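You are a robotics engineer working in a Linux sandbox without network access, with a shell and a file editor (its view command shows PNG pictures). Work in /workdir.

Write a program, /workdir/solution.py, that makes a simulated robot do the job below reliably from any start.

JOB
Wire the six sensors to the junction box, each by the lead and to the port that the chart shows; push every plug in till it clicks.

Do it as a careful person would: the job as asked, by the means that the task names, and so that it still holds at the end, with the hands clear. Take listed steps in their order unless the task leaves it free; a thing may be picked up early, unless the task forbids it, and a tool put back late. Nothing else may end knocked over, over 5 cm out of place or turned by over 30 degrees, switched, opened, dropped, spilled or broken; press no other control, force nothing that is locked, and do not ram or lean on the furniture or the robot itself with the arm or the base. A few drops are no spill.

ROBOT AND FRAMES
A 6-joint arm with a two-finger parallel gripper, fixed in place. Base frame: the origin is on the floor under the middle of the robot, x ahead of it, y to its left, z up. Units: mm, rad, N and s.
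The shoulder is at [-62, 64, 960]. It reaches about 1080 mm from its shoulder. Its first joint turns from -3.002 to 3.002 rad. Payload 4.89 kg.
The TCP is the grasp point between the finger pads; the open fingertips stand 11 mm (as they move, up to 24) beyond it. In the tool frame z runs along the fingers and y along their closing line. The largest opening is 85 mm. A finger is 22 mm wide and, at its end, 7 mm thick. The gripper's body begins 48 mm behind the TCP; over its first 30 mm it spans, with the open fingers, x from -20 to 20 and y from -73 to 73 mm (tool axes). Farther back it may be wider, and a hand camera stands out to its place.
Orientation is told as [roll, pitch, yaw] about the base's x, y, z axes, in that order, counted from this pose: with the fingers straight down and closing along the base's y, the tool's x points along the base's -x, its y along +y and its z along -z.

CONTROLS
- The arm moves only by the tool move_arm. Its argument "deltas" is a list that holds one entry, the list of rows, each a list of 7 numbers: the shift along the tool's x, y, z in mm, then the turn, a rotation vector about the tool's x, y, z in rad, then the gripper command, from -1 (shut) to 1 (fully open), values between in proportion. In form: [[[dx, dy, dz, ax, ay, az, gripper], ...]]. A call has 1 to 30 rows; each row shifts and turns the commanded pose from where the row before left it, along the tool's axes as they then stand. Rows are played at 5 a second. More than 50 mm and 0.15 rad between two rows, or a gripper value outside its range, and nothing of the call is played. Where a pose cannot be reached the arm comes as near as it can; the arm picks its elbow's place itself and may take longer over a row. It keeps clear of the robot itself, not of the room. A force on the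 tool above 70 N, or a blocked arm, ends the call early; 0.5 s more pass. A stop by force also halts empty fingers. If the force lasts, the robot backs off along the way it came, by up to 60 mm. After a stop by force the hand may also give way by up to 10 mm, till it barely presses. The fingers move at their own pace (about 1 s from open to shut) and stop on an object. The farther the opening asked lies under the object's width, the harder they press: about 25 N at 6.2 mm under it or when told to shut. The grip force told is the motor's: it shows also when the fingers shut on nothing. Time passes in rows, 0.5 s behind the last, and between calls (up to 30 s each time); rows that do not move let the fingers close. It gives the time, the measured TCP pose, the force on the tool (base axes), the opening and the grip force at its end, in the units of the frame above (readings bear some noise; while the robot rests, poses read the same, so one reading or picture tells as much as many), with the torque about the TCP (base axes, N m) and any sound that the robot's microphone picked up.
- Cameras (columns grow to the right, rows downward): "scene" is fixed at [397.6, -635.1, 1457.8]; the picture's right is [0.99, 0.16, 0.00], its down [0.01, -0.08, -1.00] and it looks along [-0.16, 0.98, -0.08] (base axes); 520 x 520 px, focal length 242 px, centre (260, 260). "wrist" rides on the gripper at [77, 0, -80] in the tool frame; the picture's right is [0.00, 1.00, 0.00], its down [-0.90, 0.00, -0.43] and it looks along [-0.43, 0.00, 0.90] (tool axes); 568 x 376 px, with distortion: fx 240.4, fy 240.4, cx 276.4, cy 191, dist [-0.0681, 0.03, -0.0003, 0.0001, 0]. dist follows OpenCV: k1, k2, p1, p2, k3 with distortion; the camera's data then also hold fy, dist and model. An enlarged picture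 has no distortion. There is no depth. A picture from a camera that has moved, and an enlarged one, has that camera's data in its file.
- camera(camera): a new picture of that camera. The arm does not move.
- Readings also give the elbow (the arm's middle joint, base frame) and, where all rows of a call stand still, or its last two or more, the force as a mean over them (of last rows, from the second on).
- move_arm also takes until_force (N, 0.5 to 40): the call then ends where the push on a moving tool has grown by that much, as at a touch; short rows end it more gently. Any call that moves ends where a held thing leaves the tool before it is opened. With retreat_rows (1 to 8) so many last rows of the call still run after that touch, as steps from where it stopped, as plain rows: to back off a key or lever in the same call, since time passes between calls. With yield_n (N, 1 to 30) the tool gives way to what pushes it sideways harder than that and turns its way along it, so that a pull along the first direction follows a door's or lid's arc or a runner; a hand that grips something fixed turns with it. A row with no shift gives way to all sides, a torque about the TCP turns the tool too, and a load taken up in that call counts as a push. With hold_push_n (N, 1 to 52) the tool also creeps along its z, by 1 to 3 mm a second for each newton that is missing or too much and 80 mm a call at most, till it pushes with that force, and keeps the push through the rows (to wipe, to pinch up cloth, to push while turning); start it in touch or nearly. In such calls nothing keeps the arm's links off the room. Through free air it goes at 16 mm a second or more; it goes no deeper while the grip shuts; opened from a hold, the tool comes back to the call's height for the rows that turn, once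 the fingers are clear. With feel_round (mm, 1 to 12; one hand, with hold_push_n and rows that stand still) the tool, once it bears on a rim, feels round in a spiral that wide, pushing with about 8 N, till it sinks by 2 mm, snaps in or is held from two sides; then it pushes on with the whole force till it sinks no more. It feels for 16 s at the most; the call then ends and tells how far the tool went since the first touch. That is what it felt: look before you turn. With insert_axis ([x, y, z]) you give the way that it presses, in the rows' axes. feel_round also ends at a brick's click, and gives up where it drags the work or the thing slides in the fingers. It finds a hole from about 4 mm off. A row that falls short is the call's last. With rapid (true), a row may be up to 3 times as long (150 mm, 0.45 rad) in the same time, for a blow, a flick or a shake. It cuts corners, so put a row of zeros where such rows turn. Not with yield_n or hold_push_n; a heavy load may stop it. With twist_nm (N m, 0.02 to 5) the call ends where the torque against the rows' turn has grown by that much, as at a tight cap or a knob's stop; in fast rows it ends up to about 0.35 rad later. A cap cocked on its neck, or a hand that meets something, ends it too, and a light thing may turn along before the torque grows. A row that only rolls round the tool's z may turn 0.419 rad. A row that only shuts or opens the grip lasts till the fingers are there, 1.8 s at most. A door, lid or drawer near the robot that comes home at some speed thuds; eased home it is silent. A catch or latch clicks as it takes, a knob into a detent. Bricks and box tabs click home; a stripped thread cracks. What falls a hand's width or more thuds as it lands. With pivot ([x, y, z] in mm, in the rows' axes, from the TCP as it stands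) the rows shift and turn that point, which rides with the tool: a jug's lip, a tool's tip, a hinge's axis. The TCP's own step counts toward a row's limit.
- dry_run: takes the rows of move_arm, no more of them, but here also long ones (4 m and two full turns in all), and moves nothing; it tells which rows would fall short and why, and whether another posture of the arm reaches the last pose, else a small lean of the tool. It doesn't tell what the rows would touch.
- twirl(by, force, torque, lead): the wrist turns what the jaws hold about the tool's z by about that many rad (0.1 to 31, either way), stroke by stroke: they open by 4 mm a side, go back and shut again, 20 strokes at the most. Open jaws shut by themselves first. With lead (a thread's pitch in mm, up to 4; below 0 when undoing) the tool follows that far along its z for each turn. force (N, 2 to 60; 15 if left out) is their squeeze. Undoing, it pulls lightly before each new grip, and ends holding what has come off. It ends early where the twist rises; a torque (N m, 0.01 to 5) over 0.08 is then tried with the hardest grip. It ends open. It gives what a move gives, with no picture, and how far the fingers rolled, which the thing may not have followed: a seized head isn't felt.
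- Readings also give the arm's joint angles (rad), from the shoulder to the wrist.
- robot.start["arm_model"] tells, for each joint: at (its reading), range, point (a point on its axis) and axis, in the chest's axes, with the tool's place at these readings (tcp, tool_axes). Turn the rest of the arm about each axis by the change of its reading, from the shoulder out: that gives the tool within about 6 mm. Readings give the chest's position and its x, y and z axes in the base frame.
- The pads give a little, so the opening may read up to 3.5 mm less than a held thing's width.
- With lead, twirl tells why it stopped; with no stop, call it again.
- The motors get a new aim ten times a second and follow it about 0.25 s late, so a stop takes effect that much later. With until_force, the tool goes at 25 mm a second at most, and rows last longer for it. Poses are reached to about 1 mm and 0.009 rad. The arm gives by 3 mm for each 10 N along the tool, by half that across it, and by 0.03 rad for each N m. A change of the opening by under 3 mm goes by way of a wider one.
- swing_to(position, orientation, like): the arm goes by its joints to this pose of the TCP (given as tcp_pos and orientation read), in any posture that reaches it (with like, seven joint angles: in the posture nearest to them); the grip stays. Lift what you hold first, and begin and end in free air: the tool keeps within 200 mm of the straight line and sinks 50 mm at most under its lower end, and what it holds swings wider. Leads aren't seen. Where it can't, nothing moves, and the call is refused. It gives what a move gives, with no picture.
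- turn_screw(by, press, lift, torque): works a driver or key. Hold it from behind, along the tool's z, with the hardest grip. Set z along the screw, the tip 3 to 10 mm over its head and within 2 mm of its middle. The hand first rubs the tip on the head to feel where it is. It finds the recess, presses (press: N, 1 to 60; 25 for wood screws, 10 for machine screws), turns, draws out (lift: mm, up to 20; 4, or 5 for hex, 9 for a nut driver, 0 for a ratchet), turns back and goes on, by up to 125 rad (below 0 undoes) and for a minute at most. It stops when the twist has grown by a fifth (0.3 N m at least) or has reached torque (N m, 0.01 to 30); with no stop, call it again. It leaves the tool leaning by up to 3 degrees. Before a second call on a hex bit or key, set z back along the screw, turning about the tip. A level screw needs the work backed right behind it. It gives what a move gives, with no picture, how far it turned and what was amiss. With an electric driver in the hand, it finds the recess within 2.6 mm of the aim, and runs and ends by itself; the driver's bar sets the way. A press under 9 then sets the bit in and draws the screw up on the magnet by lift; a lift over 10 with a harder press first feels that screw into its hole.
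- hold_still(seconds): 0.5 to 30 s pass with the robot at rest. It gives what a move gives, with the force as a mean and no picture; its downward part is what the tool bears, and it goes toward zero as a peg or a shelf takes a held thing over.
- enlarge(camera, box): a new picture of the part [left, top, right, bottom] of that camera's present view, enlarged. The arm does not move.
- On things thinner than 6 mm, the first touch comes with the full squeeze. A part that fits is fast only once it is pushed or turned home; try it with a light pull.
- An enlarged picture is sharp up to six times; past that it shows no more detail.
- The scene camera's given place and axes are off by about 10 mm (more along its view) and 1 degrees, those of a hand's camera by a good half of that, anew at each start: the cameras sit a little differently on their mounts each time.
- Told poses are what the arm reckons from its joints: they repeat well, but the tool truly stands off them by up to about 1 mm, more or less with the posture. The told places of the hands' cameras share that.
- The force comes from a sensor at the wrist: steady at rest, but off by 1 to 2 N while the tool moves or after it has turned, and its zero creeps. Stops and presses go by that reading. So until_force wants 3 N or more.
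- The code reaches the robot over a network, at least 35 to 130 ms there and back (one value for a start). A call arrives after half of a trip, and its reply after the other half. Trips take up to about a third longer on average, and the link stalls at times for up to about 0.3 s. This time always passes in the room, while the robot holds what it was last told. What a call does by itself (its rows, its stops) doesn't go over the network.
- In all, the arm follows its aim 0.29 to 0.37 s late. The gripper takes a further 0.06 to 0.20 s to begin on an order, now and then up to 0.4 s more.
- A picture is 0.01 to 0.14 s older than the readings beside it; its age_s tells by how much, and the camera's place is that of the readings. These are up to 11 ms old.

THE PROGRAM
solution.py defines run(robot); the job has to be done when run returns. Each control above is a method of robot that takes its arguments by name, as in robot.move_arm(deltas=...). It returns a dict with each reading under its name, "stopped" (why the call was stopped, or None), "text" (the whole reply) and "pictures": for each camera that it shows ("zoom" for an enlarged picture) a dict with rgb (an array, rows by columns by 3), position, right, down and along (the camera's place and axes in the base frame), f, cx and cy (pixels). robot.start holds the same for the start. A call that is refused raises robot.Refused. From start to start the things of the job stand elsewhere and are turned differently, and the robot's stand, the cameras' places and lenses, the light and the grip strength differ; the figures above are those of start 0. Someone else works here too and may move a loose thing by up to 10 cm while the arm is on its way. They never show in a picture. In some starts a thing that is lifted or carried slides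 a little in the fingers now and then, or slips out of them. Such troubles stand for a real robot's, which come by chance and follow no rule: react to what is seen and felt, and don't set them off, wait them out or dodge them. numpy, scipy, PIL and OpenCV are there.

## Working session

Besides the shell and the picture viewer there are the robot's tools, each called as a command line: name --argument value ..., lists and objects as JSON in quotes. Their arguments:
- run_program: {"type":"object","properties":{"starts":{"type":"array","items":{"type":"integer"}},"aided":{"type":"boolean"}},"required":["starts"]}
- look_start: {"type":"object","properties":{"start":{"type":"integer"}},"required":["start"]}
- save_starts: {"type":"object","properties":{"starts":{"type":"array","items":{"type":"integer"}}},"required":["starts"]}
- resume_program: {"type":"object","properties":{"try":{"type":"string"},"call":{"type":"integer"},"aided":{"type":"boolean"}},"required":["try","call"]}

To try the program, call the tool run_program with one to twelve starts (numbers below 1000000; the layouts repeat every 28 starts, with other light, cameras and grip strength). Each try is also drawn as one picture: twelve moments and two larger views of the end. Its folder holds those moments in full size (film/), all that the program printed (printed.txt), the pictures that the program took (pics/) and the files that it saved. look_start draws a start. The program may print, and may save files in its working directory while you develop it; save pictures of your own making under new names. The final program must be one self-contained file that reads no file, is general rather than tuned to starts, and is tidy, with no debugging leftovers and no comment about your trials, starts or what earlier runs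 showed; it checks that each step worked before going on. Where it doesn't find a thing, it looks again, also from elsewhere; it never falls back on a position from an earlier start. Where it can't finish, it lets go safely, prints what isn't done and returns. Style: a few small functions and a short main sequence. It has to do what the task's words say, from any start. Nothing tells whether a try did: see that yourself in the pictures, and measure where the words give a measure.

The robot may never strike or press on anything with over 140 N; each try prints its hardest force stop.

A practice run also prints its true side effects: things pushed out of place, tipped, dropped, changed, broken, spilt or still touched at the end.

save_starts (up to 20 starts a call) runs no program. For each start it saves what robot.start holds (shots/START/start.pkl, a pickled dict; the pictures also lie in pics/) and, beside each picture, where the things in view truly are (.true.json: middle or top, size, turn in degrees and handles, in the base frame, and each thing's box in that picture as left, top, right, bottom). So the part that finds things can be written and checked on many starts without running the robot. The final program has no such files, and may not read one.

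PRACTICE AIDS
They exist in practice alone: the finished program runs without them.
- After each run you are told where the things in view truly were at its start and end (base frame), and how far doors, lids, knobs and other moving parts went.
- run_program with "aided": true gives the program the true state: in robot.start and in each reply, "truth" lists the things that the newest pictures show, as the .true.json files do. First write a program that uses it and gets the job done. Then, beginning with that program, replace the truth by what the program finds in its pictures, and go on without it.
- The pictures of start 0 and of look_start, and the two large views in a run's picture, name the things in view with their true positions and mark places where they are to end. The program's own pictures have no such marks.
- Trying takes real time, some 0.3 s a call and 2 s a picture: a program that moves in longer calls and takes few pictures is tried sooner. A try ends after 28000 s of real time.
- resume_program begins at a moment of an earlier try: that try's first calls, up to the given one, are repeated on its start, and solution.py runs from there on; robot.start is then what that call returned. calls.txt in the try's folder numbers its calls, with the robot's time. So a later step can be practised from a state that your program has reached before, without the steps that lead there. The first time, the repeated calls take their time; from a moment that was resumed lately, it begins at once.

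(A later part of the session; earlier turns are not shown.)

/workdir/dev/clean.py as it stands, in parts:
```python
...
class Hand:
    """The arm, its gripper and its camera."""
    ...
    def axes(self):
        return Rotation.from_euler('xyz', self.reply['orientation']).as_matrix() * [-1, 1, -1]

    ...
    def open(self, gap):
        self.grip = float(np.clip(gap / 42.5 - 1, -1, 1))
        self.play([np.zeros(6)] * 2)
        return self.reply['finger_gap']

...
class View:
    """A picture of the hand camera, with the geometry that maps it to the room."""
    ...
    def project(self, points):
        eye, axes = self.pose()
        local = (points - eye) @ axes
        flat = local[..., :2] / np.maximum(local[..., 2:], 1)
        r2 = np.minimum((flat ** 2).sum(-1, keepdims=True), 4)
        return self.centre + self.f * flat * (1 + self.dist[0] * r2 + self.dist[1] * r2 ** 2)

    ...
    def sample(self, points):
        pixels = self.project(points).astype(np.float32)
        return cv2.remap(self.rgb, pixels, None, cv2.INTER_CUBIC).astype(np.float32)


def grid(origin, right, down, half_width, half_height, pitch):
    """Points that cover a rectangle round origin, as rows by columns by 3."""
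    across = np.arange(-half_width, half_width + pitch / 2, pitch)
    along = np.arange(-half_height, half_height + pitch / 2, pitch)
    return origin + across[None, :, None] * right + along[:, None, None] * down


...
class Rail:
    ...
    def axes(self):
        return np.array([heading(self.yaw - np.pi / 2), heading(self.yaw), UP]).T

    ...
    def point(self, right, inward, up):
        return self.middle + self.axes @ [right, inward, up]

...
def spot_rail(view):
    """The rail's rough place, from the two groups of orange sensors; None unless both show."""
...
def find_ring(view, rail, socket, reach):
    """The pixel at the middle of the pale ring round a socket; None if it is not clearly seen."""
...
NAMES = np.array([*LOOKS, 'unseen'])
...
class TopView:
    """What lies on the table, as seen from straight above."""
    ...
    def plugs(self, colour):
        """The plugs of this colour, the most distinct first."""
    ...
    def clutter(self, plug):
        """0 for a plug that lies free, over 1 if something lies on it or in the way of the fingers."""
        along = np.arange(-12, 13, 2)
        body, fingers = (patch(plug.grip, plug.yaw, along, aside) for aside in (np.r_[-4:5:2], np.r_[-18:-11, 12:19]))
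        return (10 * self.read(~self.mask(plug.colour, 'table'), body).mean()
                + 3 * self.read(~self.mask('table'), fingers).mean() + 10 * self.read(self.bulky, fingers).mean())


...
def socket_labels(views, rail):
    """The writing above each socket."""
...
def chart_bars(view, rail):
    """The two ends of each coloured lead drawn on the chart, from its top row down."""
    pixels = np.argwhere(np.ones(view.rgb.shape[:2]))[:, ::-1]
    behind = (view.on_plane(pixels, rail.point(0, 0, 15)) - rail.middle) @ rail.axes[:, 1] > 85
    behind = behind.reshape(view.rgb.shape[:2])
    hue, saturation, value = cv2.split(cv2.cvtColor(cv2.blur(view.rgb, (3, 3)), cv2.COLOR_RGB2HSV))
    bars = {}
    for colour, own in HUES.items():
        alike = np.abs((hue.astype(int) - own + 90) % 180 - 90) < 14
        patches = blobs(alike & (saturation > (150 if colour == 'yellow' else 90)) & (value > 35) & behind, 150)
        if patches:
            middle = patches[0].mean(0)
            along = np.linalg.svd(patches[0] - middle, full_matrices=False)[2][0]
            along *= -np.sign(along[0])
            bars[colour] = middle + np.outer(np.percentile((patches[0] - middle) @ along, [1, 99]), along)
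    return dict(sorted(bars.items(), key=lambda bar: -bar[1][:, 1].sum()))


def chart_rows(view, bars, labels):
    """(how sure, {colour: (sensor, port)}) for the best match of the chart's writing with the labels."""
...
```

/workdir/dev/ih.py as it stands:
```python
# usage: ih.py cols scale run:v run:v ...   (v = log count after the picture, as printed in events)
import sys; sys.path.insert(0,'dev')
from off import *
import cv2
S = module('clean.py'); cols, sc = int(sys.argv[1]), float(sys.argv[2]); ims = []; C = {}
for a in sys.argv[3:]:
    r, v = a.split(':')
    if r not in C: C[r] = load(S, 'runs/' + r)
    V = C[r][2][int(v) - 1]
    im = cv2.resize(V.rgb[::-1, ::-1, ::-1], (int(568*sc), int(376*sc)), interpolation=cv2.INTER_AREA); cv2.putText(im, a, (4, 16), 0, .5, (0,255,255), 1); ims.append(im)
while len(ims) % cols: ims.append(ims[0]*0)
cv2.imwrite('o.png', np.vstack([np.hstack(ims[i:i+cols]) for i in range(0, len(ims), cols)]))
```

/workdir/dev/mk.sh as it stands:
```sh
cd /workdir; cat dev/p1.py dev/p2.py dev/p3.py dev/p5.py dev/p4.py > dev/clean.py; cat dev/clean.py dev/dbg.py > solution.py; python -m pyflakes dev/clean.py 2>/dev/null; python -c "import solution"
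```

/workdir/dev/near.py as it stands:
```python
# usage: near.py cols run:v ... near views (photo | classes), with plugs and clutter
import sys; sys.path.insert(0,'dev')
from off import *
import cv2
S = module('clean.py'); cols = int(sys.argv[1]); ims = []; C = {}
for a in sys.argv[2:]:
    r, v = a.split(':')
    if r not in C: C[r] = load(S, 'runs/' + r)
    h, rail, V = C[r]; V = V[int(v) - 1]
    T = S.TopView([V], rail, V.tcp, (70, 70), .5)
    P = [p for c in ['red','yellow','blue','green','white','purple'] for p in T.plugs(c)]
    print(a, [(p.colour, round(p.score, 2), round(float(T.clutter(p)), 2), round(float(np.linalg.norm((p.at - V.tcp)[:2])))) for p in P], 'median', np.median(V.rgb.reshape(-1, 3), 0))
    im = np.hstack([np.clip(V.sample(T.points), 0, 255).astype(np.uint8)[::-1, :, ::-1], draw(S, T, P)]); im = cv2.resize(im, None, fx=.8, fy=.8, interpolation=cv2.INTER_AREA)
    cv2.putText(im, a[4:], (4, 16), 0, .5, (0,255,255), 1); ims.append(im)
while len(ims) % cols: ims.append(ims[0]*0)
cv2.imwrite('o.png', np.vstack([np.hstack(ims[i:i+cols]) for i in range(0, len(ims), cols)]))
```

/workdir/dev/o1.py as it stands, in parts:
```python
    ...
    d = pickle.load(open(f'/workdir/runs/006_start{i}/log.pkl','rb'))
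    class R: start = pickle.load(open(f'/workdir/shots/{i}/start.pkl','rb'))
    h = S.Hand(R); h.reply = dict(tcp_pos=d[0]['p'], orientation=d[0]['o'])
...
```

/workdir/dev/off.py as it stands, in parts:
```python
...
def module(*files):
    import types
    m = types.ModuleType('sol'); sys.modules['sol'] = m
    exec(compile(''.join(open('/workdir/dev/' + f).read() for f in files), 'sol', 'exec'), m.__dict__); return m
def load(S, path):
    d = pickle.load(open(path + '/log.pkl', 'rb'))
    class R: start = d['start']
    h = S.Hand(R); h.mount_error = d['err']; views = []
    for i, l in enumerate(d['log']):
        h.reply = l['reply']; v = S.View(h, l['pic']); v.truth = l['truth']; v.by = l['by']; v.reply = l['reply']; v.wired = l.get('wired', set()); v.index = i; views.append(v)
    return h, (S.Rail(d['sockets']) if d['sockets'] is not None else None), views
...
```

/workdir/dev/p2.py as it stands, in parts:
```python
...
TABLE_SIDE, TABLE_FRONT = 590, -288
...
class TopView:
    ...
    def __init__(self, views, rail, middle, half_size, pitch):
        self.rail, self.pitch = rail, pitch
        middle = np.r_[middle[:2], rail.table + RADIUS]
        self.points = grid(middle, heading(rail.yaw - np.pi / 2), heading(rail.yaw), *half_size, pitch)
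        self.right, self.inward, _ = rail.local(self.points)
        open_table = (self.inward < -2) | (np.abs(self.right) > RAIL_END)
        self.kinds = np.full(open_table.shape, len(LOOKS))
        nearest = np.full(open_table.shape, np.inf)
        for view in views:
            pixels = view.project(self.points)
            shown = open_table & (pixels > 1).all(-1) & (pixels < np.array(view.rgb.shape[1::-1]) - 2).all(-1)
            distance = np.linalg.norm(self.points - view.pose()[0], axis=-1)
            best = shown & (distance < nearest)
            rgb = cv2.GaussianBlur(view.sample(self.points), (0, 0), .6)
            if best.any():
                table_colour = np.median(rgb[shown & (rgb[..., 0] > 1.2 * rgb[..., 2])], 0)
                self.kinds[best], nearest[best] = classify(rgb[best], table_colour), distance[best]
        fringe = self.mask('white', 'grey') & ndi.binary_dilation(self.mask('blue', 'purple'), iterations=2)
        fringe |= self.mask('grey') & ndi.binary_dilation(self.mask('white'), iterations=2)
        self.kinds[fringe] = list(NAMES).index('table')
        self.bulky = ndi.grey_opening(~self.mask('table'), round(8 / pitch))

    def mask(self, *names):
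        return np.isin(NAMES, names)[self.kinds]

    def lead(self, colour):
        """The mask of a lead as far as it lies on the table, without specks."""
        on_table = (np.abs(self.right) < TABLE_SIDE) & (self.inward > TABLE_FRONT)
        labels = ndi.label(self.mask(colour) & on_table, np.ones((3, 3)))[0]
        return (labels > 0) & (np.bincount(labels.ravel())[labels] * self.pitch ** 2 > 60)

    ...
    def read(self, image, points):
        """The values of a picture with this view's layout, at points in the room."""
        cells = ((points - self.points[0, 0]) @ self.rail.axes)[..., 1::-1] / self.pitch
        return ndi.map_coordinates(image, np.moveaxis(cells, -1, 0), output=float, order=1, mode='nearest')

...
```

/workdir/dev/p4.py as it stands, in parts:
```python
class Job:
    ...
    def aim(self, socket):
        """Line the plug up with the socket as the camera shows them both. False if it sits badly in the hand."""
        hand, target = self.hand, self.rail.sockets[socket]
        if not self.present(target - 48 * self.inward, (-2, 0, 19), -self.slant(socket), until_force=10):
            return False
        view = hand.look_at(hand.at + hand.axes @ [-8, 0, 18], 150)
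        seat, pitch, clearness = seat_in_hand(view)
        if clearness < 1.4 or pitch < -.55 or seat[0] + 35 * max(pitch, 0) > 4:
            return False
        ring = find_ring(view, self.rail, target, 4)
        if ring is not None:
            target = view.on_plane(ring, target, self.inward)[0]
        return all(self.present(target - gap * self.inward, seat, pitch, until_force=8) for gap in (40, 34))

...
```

View /workdir/o.png

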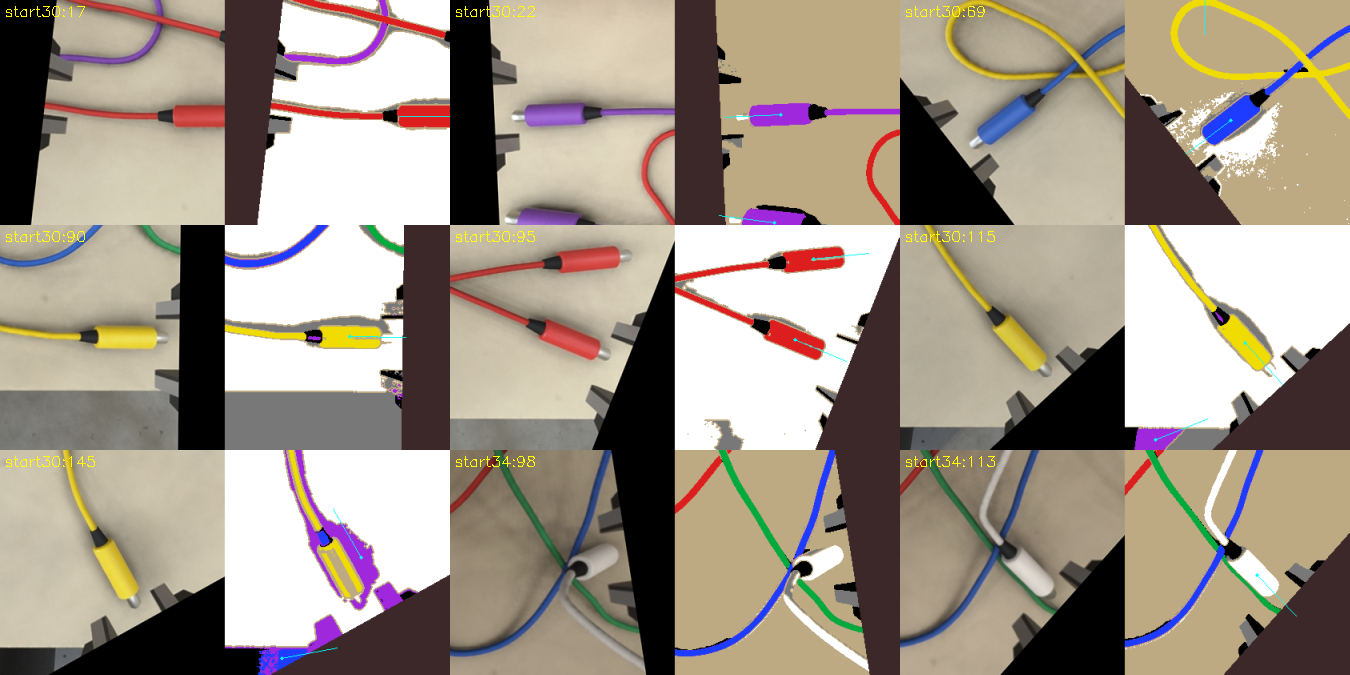

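save_starts --starts '[56,57,58,59,60,61,62,63,64,65,66,67,68,69,84,85,86,87,88,89]'

```text
shots/56: start.pkl, pics/000_scene.true.json, pics/000_wrist.true.json
shots/57: start.pkl, pics/000_scene.true.json, pics/000_wrist.true.json
shots/58: start.pkl, pics/000_scene.true.json, pics/000_wrist.true.json
shots/59: start.pkl, pics/000_scene.true.json, pics/000_wrist.true.json
shots/60: start.pkl, pics/000_scene.true.json, pics/000_wrist.true.json
shots/61: start.pkl, pics/000_scene.true.json, pics/000_wrist.true.json
shots/62: start.pkl, pics/000_scene.true.json, pics/000_wrist.true.json
shots/63: start.pkl, pics/000_scene.true.json, pics/000_wrist.true.json
shots/64: start.pkl, pics/000_scene.true.json, pics/000_wrist.true.json
shots/65: start.pkl, pics/000_scene.true.json, pics/000_wrist.true.json
shots/66: start.pkl, pics/000_scene.true.json, pics/000_wrist.true.json
shots/67: start.pkl, pics/000_scene.true.json, pics/000_wrist.true.json
shots/68: start.pkl, pics/000_scene.true.json, pics/000_wrist.true.json
shots/69: start.pkl, pics/000_scene.true.json, pics/000_wrist.true.json
shots/84: start.pkl, pics/000_scene.true.json, pics/000_wrist.true.json
shots/85: start.pkl, pics/000_scene.true.json, pics/000_wrist.true.json
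shots/86: start.pkl, pics/000_scene.true.json, pics/000_wrist.true.json
shots/87: start.pkl, pics/000_scene.true.json, pics/000_wrist.true.json
shots/88: start.pkl, pics/000_scene.true.json, pics/000_wrist.true.json
shots/89: start.pkl, pics/000_scene.true.json, pics/000_wrist.true.json
```

save_starts --starts '[90,91,92,93,94,95,96,97,112,113,114,115,116,117,118,119,120,121,122,123]'

```text
shots/90: start.pkl, pics/000_scene.true.json, pics/000_wrist.true.json
shots/91: start.pkl, pics/000_scene.true.json, pics/000_wrist.true.json
shots/92: start.pkl, pics/000_scene.true.json, pics/000_wrist.true.json
shots/93: start.pkl, pics/000_scene.true.json, pics/000_wrist.true.json
shots/94: start.pkl, pics/000_scene.true.json, pics/000_wrist.true.json
shots/95: start.pkl, pics/000_scene.true.json, pics/000_wrist.true.json
shots/96: start.pkl, pics/000_scene.true.json, pics/000_wrist.true.json
shots/97: start.pkl, pics/000_scene.true.json, pics/000_wrist.true.json
shots/112: start.pkl, pics/000_scene.true.json, pics/000_wrist.true.json
shots/113: start.pkl, pics/000_scene.true.json, pics/000_wrist.true.json
shots/114: start.pkl, pics/000_scene.true.json, pics/000_wrist.true.json
shots/115: start.pkl, pics/000_scene.true.json, pics/000_wrist.true.json
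shots/116: start.pkl, pics/000_scene.true.json, pics/000_wrist.true.json
shots/117: start.pkl, pics/000_scene.true.json, pics/000_wrist.true.json
shots/118: start.pkl, pics/000_scene.true.json, pics/000_wrist.true.json
shots/119: start.pkl, pics/000_scene.true.json, pics/000_wrist.true.json
shots/120: start.pkl, pics/000_scene.true.json, pics/000_wrist.true.json
shots/121: start.pkl, pics/000_scene.true.json, pics/000_wrist.true.json
shots/122: start.pkl, pics/000_scene.true.json, pics/000_wrist.true.json
shots/123: start.pkl, pics/000_scene.true.json, pics/000_wrist.true.json
```

save_starts --starts '[124,125,140,141,142,143,144,145,146,147,148,149,150,151,152,153,168,169,170,171]'

```text
shots/124: start.pkl, pics/000_scene.true.json, pics/000_wrist.true.json
shots/125: start.pkl, pics/000_scene.true.json, pics/000_wrist.true.json
shots/140: start.pkl, pics/000_scene.true.json, pics/000_wrist.true.json
shots/141: start.pkl, pics/000_scene.true.json, pics/000_wrist.true.json
shots/142: start.pkl, pics/000_scene.true.json, pics/000_wrist.true.json
shots/143: start.pkl, pics/000_scene.true.json, pics/000_wrist.true.json
shots/144: start.pkl, pics/000_scene.true.json, pics/000_wrist.true.json
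shots/145: start.pkl, pics/000_scene.true.json, pics/000_wrist.true.json
shots/146: start.pkl, pics/000_scene.true.json, pics/000_wrist.true.json
shots/147: start.pkl, pics/000_scene.true.json, pics/000_wrist.true.json
shots/148: start.pkl, pics/000_scene.true.json, pics/000_wrist.true.json
shots/149: start.pkl, pics/000_scene.true.json, pics/000_wrist.true.json
shots/150: start.pkl, pics/000_scene.true.json, pics/000_wrist.true.json
shots/151: start.pkl, pics/000_scene.true.json, pics/000_wrist.true.json
shots/152: start.pkl, pics/000_scene.true.json, pics/000_wrist.true.json
shots/153: start.pkl, pics/000_scene.true.json, pics/000_wrist.true.json
shots/168: start.pkl, pics/000_scene.true.json, pics/000_wrist.true.json
shots/169: start.pkl, pics/000_scene.true.json, pics/000_wrist.true.json
shots/170: start.pkl, pics/000_scene.true.json, pics/000_wrist.true.json
shots/171: start.pkl, pics/000_scene.true.json, pics/000_wrist.true.json
```

```bash
cd /workdir && python - <<'E'
def sub(f, a, b):
    s = open(f).read(); assert s.count(a) == 1, (f, a, s.count(a)); open(f, 'w').write(s.replace(a, b))
f = 'dev/p2.py'
sub(f, '''            if best.any():
                table_colour = np.median(rgb[shown & (rgb[..., 0] > 1.2 * rgb[..., 2])], 0)
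''', '''            if (best & self.on_table).any():
                table_colour = np.median(rgb[shown & self.on_table], 0)
''')
sub(f, '''        self.kinds = np.full(''', '''        self.on_table = (np.abs(self.right) < TABLE_SIDE) & (self.inward > TABLE_FRONT)
        self.kinds = np.full(''')
sub(f, '''        on_table = (np.abs(self.right) < TABLE_SIDE) & (self.inward > TABLE_FRONT)
        labels = ndi.label(self.mask(colour) & on_table,''', '''        labels = ndi.label(self.mask(colour) & self.on_table,''')
sub('dev/p4.py', "seat[0] + 35 * max(pitch, 0) > 4:", "seat[0] + max(35 * pitch, (seat[2] - 24) * pitch) > 6:")
E
sh dev/mk.sh; python - <<'E'
import pickle, glob, numpy as np, cv2, sys
sys.path.insert(0,'dev'); from off import *
S = module('clean.py'); rows=[]; ims=[]
for d in sorted(glob.glob('shots/*'), key=lambda s:int(s.split('/')[1])):
    st = pickle.load(open(d+'/start.pkl','rb'))
    class R: start = st
    h = S.Hand(R); v = S.View(h, h.lens, h.axes)
    P = S.grid(np.array([200,560,740.]), np.array([1.,0,0]), np.array([0,1.,0]), 250, 60, 4)
    px = v.project(P); ok = (px>3).all(-1) & (px<[565,373]).all(-1)
    rgb = v.sample(P)[ok]
    m = np.median(rgb,0) if len(rgb) else np.ones(3)
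    g = v.rgb.astype(float).mean(-1); noise = np.median(np.abs(g - cv2.GaussianBlur(g,(0,0),1)))
    rows.append((int(d.split('/')[1]), *m, m[0]/m[1], m[2]/m[1], noise, len(rgb), v.f))
    ims.append(cv2.resize(v.rgb[::-1,::-1,::-1], (142,94), interpolation=cv2.INTER_AREA)); cv2.putText(ims[-1], d[6:], (2,12), 0, .4, (0,255,255))
r=np.array(rows); print(len(r)); print('min', r.min(0)); print('max', r.max(0)); print('med', np.median(r,0))
for k,n in ((2,'G'),(4,'R/G'),(5,'B/G'),(6,'noise')):
    o=np.argsort(r[:,k]); print(n, [(int(r[i,0]), round(r[i,k],2).item()) for i in list(o[:4])+list(o[-4:])])
while len(ims)%9: ims.append(ims[0]*0)
cv2.imwrite('o.png', np.vstack([np.hstack(ims[i:i+9]) for i in range(0,len(ims),9)]))
E
```

```text
74
min [  0.     1.     1.     1.     1.     0.75   0.42   0.   240.4 ]
max [ 171.    234.    212.    174.      1.21    1.      1.44 3906.    240.4 ]
med [  92.5   170.5   154.    125.      1.1     0.81    0.71 1824.    240.4 ]
G [(143, 1.0), (148, 1.0), (168, 129.0), (95, 130.0), (119, 183.0), (85, 186.0), (152, 199.0), (60, 212.0)]
R/G [(143, 1.0), (148, 1.0), (64, 1.03), (121, 1.03), (9, 1.16), (2, 1.16), (1, 1.2), (97, 1.21)]
B/G [(97, 0.75), (144, 0.76), (169, 0.76), (94, 0.76), (150, 0.88), (7, 0.89), (143, 1.0), (148, 1.0)]
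noise [(121, 0.42), (147, 0.43), (4, 0.43), (140, 0.47), (84, 1.37), (122, 1.38), (12, 1.41), (2, 1.44)]
```

View /workdir/o.png

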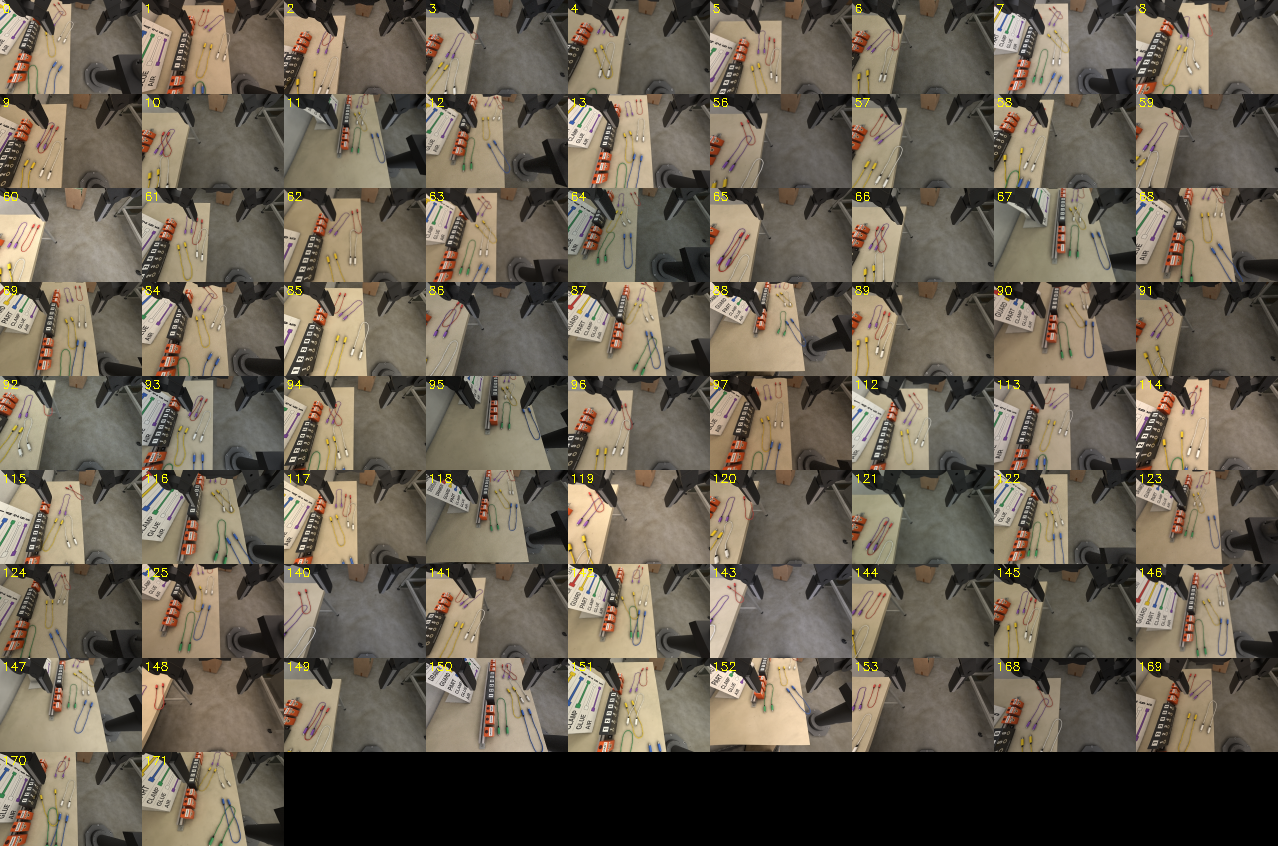

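```bash
cd /workdir && cat > dev/c9.py <<'E'
# colour-cast robustness on logs
import sys; sys.path.insert(0,'dev')
from off import *
import cv2
from multiprocessing import Pool
S = module('clean.py')
W = {'red': (0, 5), 'yellow': (1, 3), 'blue': (2, 6), 'green': (9, 4), 'white': (10, 8), 'purple': (11, 7)}
CASTS = [(1, 1.1, .81), (.72, 1.1, .81), (1.3, 1.1, .81), (1, 1.0, .85), (1, 1.0, .74), (1, 1.24, .74), (1, 1.22, .93), (1, 1.08, .94), (1.3, 1.2, .76), (1.3, 1.03, .9), (.72, 1.03, .9)]
def one(r):
    out = []
    h, rail, V = load(S, 'runs/' + r); raw = [v.rgb.copy() for v in V]
    m = np.median(np.concatenate([v.rgb[:200].reshape(-1, 3) for v in V[12:16]]), 0)
    T = S.TopView(V[12:16], rail, rail.point(0,-120,0), (640,220), 1.4)
    m = np.median(V[13].sample(S.grid(rail.point(0,-160,-45), rail.axes[:,0], rail.axes[:,1], 100, 100, 4)).reshape(-1,3), 0)
    for b, rg, bg in CASTS:
        gain = b * np.array([rg / (m[0] / m[1]), 1, bg / (m[2] / m[1])])
        for v, im in zip(V, raw): v.rgb = np.uint8(np.clip(im * gain, 0, 255))
        sp = S.spot_rail(V[0]); e = 'none' if sp is None else '%.0f' % np.linalg.norm(sp.middle - rail.middle)
        rings = sum(S.find_ring(V[1], rail, s, 35) is not None for s in rail.sockets)
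        bars = S.chart_bars(V[11], rail)
        ch = S.chart_rows(V[11], bars, S.socket_labels(V[8:11], rail)) if len(bars) == 5 else (0, None)
        T = S.TopView(V[12:16], rail, rail.point(0,-120,0), (640,220), 1.4)
        P = [T.plugs(c) for c in W]
        near = []
        for v in [v for v in V if 'pick' in v.by]:
            N = S.TopView([v], rail, v.tcp, (70, 70), .5)
            if not hasattr(v, 'colour'): v.colour = S.NAMES[np.bincount(N.kinds[np.linalg.norm((N.points - v.tcp)[..., :2], axis=-1) < 7]).argmax()]
            if v.colour in ('white', 'yellow', 'purple'):
                p = [p for p in N.plugs(v.colour) if np.linalg.norm((p.at - v.tcp)[:2]) < 16]
                near.append('%s%.1f' % (v.colour[0], N.clutter(p[0])) if p else v.colour[0] + '--')
        out.append('%s G%.0f %.2f %.2f: rail %s rings %d chart %d %.2f %s plugs %s minscore %.2f maxclut %.1f near %s' % (r[4:], b * m[1], rg, bg, e, rings, len(bars), ch[0], ch[1] == W, ''.join(str(len(p)) for p in P), min(q.score for p in P for q in p[:2]), max(T.clutter(q) for p in P for q in p[:2]), ' '.join(near)))
    return out
with Pool(2) as p:
    for o in p.map(one, sys.argv[1:]): print(*o, sep='\n')
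E
time python dev/c9.py 017_start8 017_start41
```

```text
start8 G177 1.10 0.81: rail 23 rings 12 chart 5 0.92 True plugs 222222 minscore 1.04 maxclut 0.5 near p0.0 p0.0 w0.0 w0.0 y0.0 y0.0
start8 G127 1.10 0.81: rail 22 rings 12 chart 5 0.92 True plugs 222222 minscore 1.04 maxclut 0.5 near p0.0 p0.0 w0.0 w0.0 y0.0 y0.0
start8 G230 1.10 0.81: rail 24 rings 12 chart 5 0.85 True plugs 222222 minscore 1.04 maxclut 0.5 near p0.0 p0.0 w0.0 w0.0 y0.0 y0.0
start8 G177 1.00 0.85: rail 18 rings 12 chart 5 0.91 True plugs 222222 minscore 1.04 maxclut 0.5 near p0.0 p0.0 w0.0 w0.0 y0.0 y0.0
start8 G177 1.00 0.74: rail 23 rings 12 chart 5 0.91 True plugs 222222 minscore 1.04 maxclut 0.5 near p0.0 p0.0 w0.0 w0.0 y0.0 y0.0
start8 G177 1.24 0.74: rail 14 rings 12 chart 5 0.00 False plugs 222222 minscore 1.04 maxclut 0.5 near p0.0 p0.0 w0.0 w0.0 y0.0 y0.0
start8 G177 1.22 0.93: rail 23 rings 12 chart 5 0.92 True plugs 222222 minscore 1.04 maxclut 0.5 near p0.0 p0.0 w0.0 w0.0 y0.0 y0.0
start8 G177 1.08 0.94: rail 19 rings 12 chart 5 0.92 True plugs 222222 minscore 1.04 maxclut 0.5 near p0.0 p0.0 w0.0 w0.0 y0.0 y0.0
start8 G230 1.20 0.76: rail 23 rings 12 chart 5 0.76 True plugs 222222 minscore 1.01 maxclut 0.5 near p0.0 p0.0 w0.0 w0.0 y1.8 y0.0
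start8 G230 1.03 0.90: rail 23 rings 12 chart 5 0.92 True plugs 222222 minscore 1.04 maxclut 0.5 near p0.0 p0.0 w0.0 w0.0 y0.0 y0.0
start8 G127 1.03 0.90: rail 16 rings 12 chart 5 0.91 True plugs 222222 minscore 1.04 maxclut 0.5 near p0.0 p0.0 w0.0 w0.0 y0.0 y0.0
start41 G142 1.10 0.81: rail 20 rings 12 chart 5 0.93 True plugs 222222 minscore 1.04 maxclut 0.4 near w0.0 w0.0 y0.2 y0.0 p0.0 p0.0
start41 G102 1.10 0.81: rail 17 rings 12 chart 5 0.94 True plugs 222222 minscore 1.03 maxclut 0.4 near w0.0 w0.0 y0.2 y0.0 p0.0 p0.0
start41 G185 1.10 0.81: rail 21 rings 12 chart 5 0.94 True plugs 222222 minscore 1.04 maxclut 0.4 near w0.0 w0.0 y0.2 y0.0 p0.0 p0.0
start41 G142 1.00 0.85: rail 19 rings 12 chart 5 0.93 True plugs 222222 minscore 1.04 maxclut 0.4 near w0.0 w0.0 y0.2 y0.0 p0.0 p0.0
start41 G142 1.00 0.74: rail 19 rings 12 chart 5 0.93 True plugs 222222 minscore 1.03 maxclut 0.4 near w0.0 w0.0 y0.2 y0.0 p0.0 p0.0
start41 G142 1.24 0.74: rail 12 rings 12 chart 5 0.00 False plugs 222222 minscore 1.03 maxclut 0.4 near w0.0 w0.0 y0.2 y0.0 p0.0 p0.0
start41 G142 1.22 0.93: rail 21 rings 12 chart 5 0.94 True plugs 222222 minscore 1.04 maxclut 0.4 near w0.0 w0.0 y0.2 y0.0 p0.0 p0.0
start41 G142 1.08 0.94: rail 20 rings 12 chart 5 0.93 True plugs 222222 minscore 1.04 maxclut 0.4 near w0.0 w0.0 y0.2 y0.0 p0.0 p0.0
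start41 G185 1.20 0.76: rail 14 rings 12 chart 5 0.93 True plugs 222222 minscore 1.04 maxclut 0.3 near w0.0 w0.0 y0.2 y0.0 p0.0 p0.0
start41 G185 1.03 0.90: rail 21 rings 12 chart 5 0.90 True plugs 222222 minscore 1.04 maxclut 0.2 near w0.0 w0.0 y0.2 y0.0 p0.0 p0.0
start41 G102 1.03 0.90: rail 17 rings 12 chart 5 0.91 True plugs 222222 minscore 1.05 maxclut 0.7 near w0.0 w0.0 y0.2 y0.0 p0.0 p0.0
real	0m32.543s
user	1m2.099s
sys	0m0.789s
```

```bash
cd /workdir && python dev/ih.py 3 0.75 017_start8:12 017_start41:12 018_start30:12 018_start32:12 018_start37:12 017_start11:12
```

```text
(no output)
```

View /workdir/o.png

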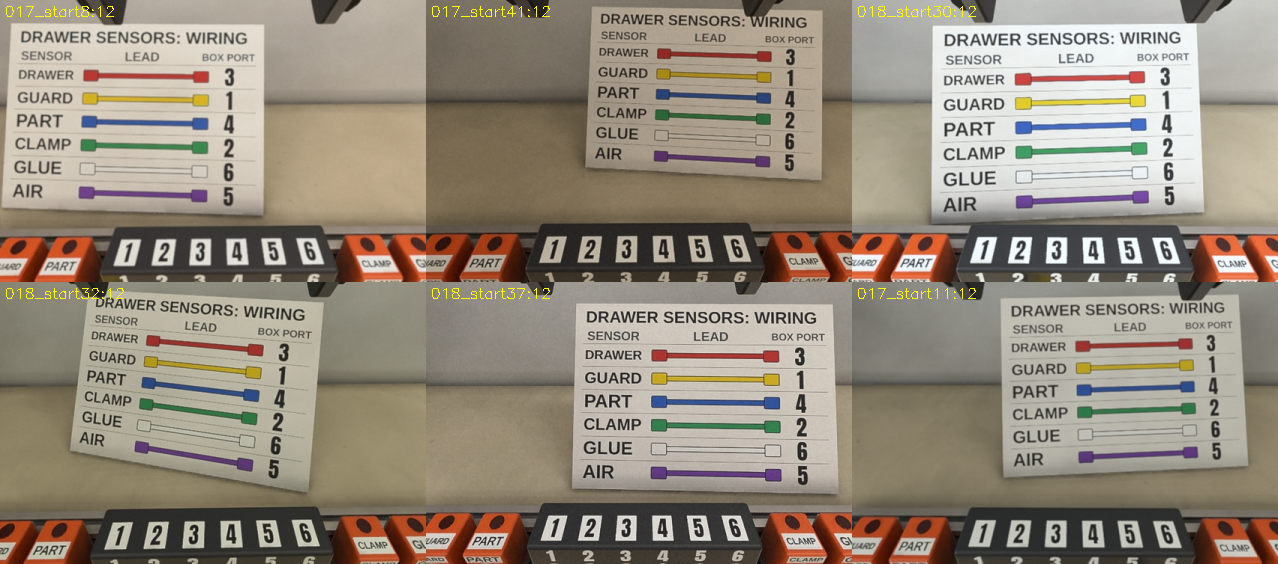

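```bash
cd /workdir && python - <<'E'
def sub(f, a, b):
    s = open(f).read(); assert s.count(a) == 1, (f, a, s.count(a)); open(f, 'w').write(s.replace(a, b))
sub('dev/p3.py', '''    hue, saturation, value = cv2.split(cv2.cvtColor(cv2.blur(view.rgb, (3, 3)), cv2.COLOR_RGB2HSV))
''', '''    tint = np.median(view.rgb[behind], 0)
    balanced = np.uint8(cv2.blur(view.rgb, (3, 3)) * tint.min() / tint)
    hue, saturation, value = cv2.split(cv2.cvtColor(balanced, cv2.COLOR_RGB2HSV))
''')
E
sh dev/mk.sh; cat > dev/c10.py <<'E'
import sys; sys.path.insert(0,'dev')
from off import *
import cv2
from multiprocessing import Pool
S = module('clean.py')
W = {'red': (0, 5), 'yellow': (1, 3), 'blue': (2, 6), 'green': (9, 4), 'white': (10, 8), 'purple': (11, 7)}
CASTS = [(1, 1.1, .81), (.72, 1.1, .81), (1.3, 1.1, .81), (1, 1.0, .85), (1, 1.0, .72), (1, 1.27, .72), (1, 1.22, .95), (1, 1.08, .96), (1.3, 1.2, .76), (1.3, 1.03, .9), (.72, 1.03, .9), (.72, 1.25, .74)]
def one(r):
    h, rail, V = load(S, r); raw = [v.rgb.copy() for v in V[:12]]; o = []; sp = []
    m = np.median(V[13].sample(S.grid(rail.point(0,-160,-45), rail.axes[:,0], rail.axes[:,1], 100, 100, 4)).reshape(-1,3), 0)
    for b, rg, bg in CASTS:
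        gain = b * np.array([rg / (m[0] / m[1]), 1, bg / (m[2] / m[1])])
        for v, im in zip(V, raw): v.rgb = np.uint8(np.clip(im * gain, 0, 255))
        s = S.spot_rail(V[0]); sp.append('--' if s is None else '%2.0f' % np.linalg.norm(s.middle - rail.middle))
        bars = S.chart_bars(V[11], rail)
        ch = S.chart_rows(V[11], bars, S.socket_labels(V[8:11], rail)) if len(bars) == 5 else (0, None)
        o.append('%2.0f%s' % (100 * ch[0], '' if ch[1] == W else 'X'))
    return r[9:].ljust(8) + ' '.join(o) + ' | ' + ' '.join(sp)
with Pool(2) as p: print(*p.map(one, sorted(glob.glob('runs/01[678]_start*'))), sep='\n')
E
python dev/c10.py
```

```text
start0  96 95 93 95 95 95 96 95 90 95 95 95 | 13 10 14 12 12 13 13 13 14 13 10 10
start1  93 94 93 94 94 94 94 94 90 95 94 94 | 14 11 15 13 12 14 14 13 15 14 10 12
start10 92 92 94 91 91 92 92 91 94 94 91 92 | 11  8 13 18 11 12 19 19 13 20 15  9
start13 95 95 93 95 95 96 95 95 92 96 95 94 | 13 10 14 21 13 14 21 21 14 21 17 12
start2  94 94 95 94 94 94 94 94 94 94 94 94 | 12  6 13 18 11 13 12 20 13 21 14  9
start8  93 93 89 93 93 93 93 93 85 93 93 93 | 20 19 23 19 20 15 23 19 22 19 15 13
start10 95 95 95 95 95 95 92 92 94 94 95 95 | 11  9 13 18 10 12 19 19 13 20 15  9
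start11 91 90 91 91 91 91 92 92 89 91 91 91 | 19 15 21 26 18 11 21 21 14 29 22  9
start29 93 93 94 94 93 93 94 94 94 94 93 93 | 11  7 14 11 10 11 12 12 14 14  6  7
start31 96 94 95 96 95 96 96 96 91 96 96 96 | 14 11 15 19 14 12 21 20 12 20 13 11
start41 92 92 92 92 92 92 92 93 93 92 93 92 | 20 17 21 19 18 13 20 20 14 21 17  9
start8  91 87 84 91 92 92 91 91 80 91 92 92 | 23 22 24 18 21 14 23 23 23 23 16 12
start30 95 95 84 95 95 93 93 95 80 91 95 95 | 21 20 23 23 21 15 21 23 23 24 22 13
start32 94 94 94 94 94 94 95 95 94 94 95 94 | 13  9 15 12 12 13 13 12 14 13  9  9
start34 91 91 91 91 91 91 91 92 89 91 91 91 | 20 17 22 27 20 12 22 21 22 24  8  8
start35 92 92 92 91 91 92 91 91 92 92 91 92 |  9  5 12  9  9 10 10 10 13 12  5  6
start37 94 95 94 94 95 95 95 94 91 94 94 94 | 13 11 13 12 13 13 12 12 14 12 11 12
start38 95 95 95 95 95 95 95 95 94 95 95 95 | 21 19 25 22 21 11 23 23 13 25 19  7
```

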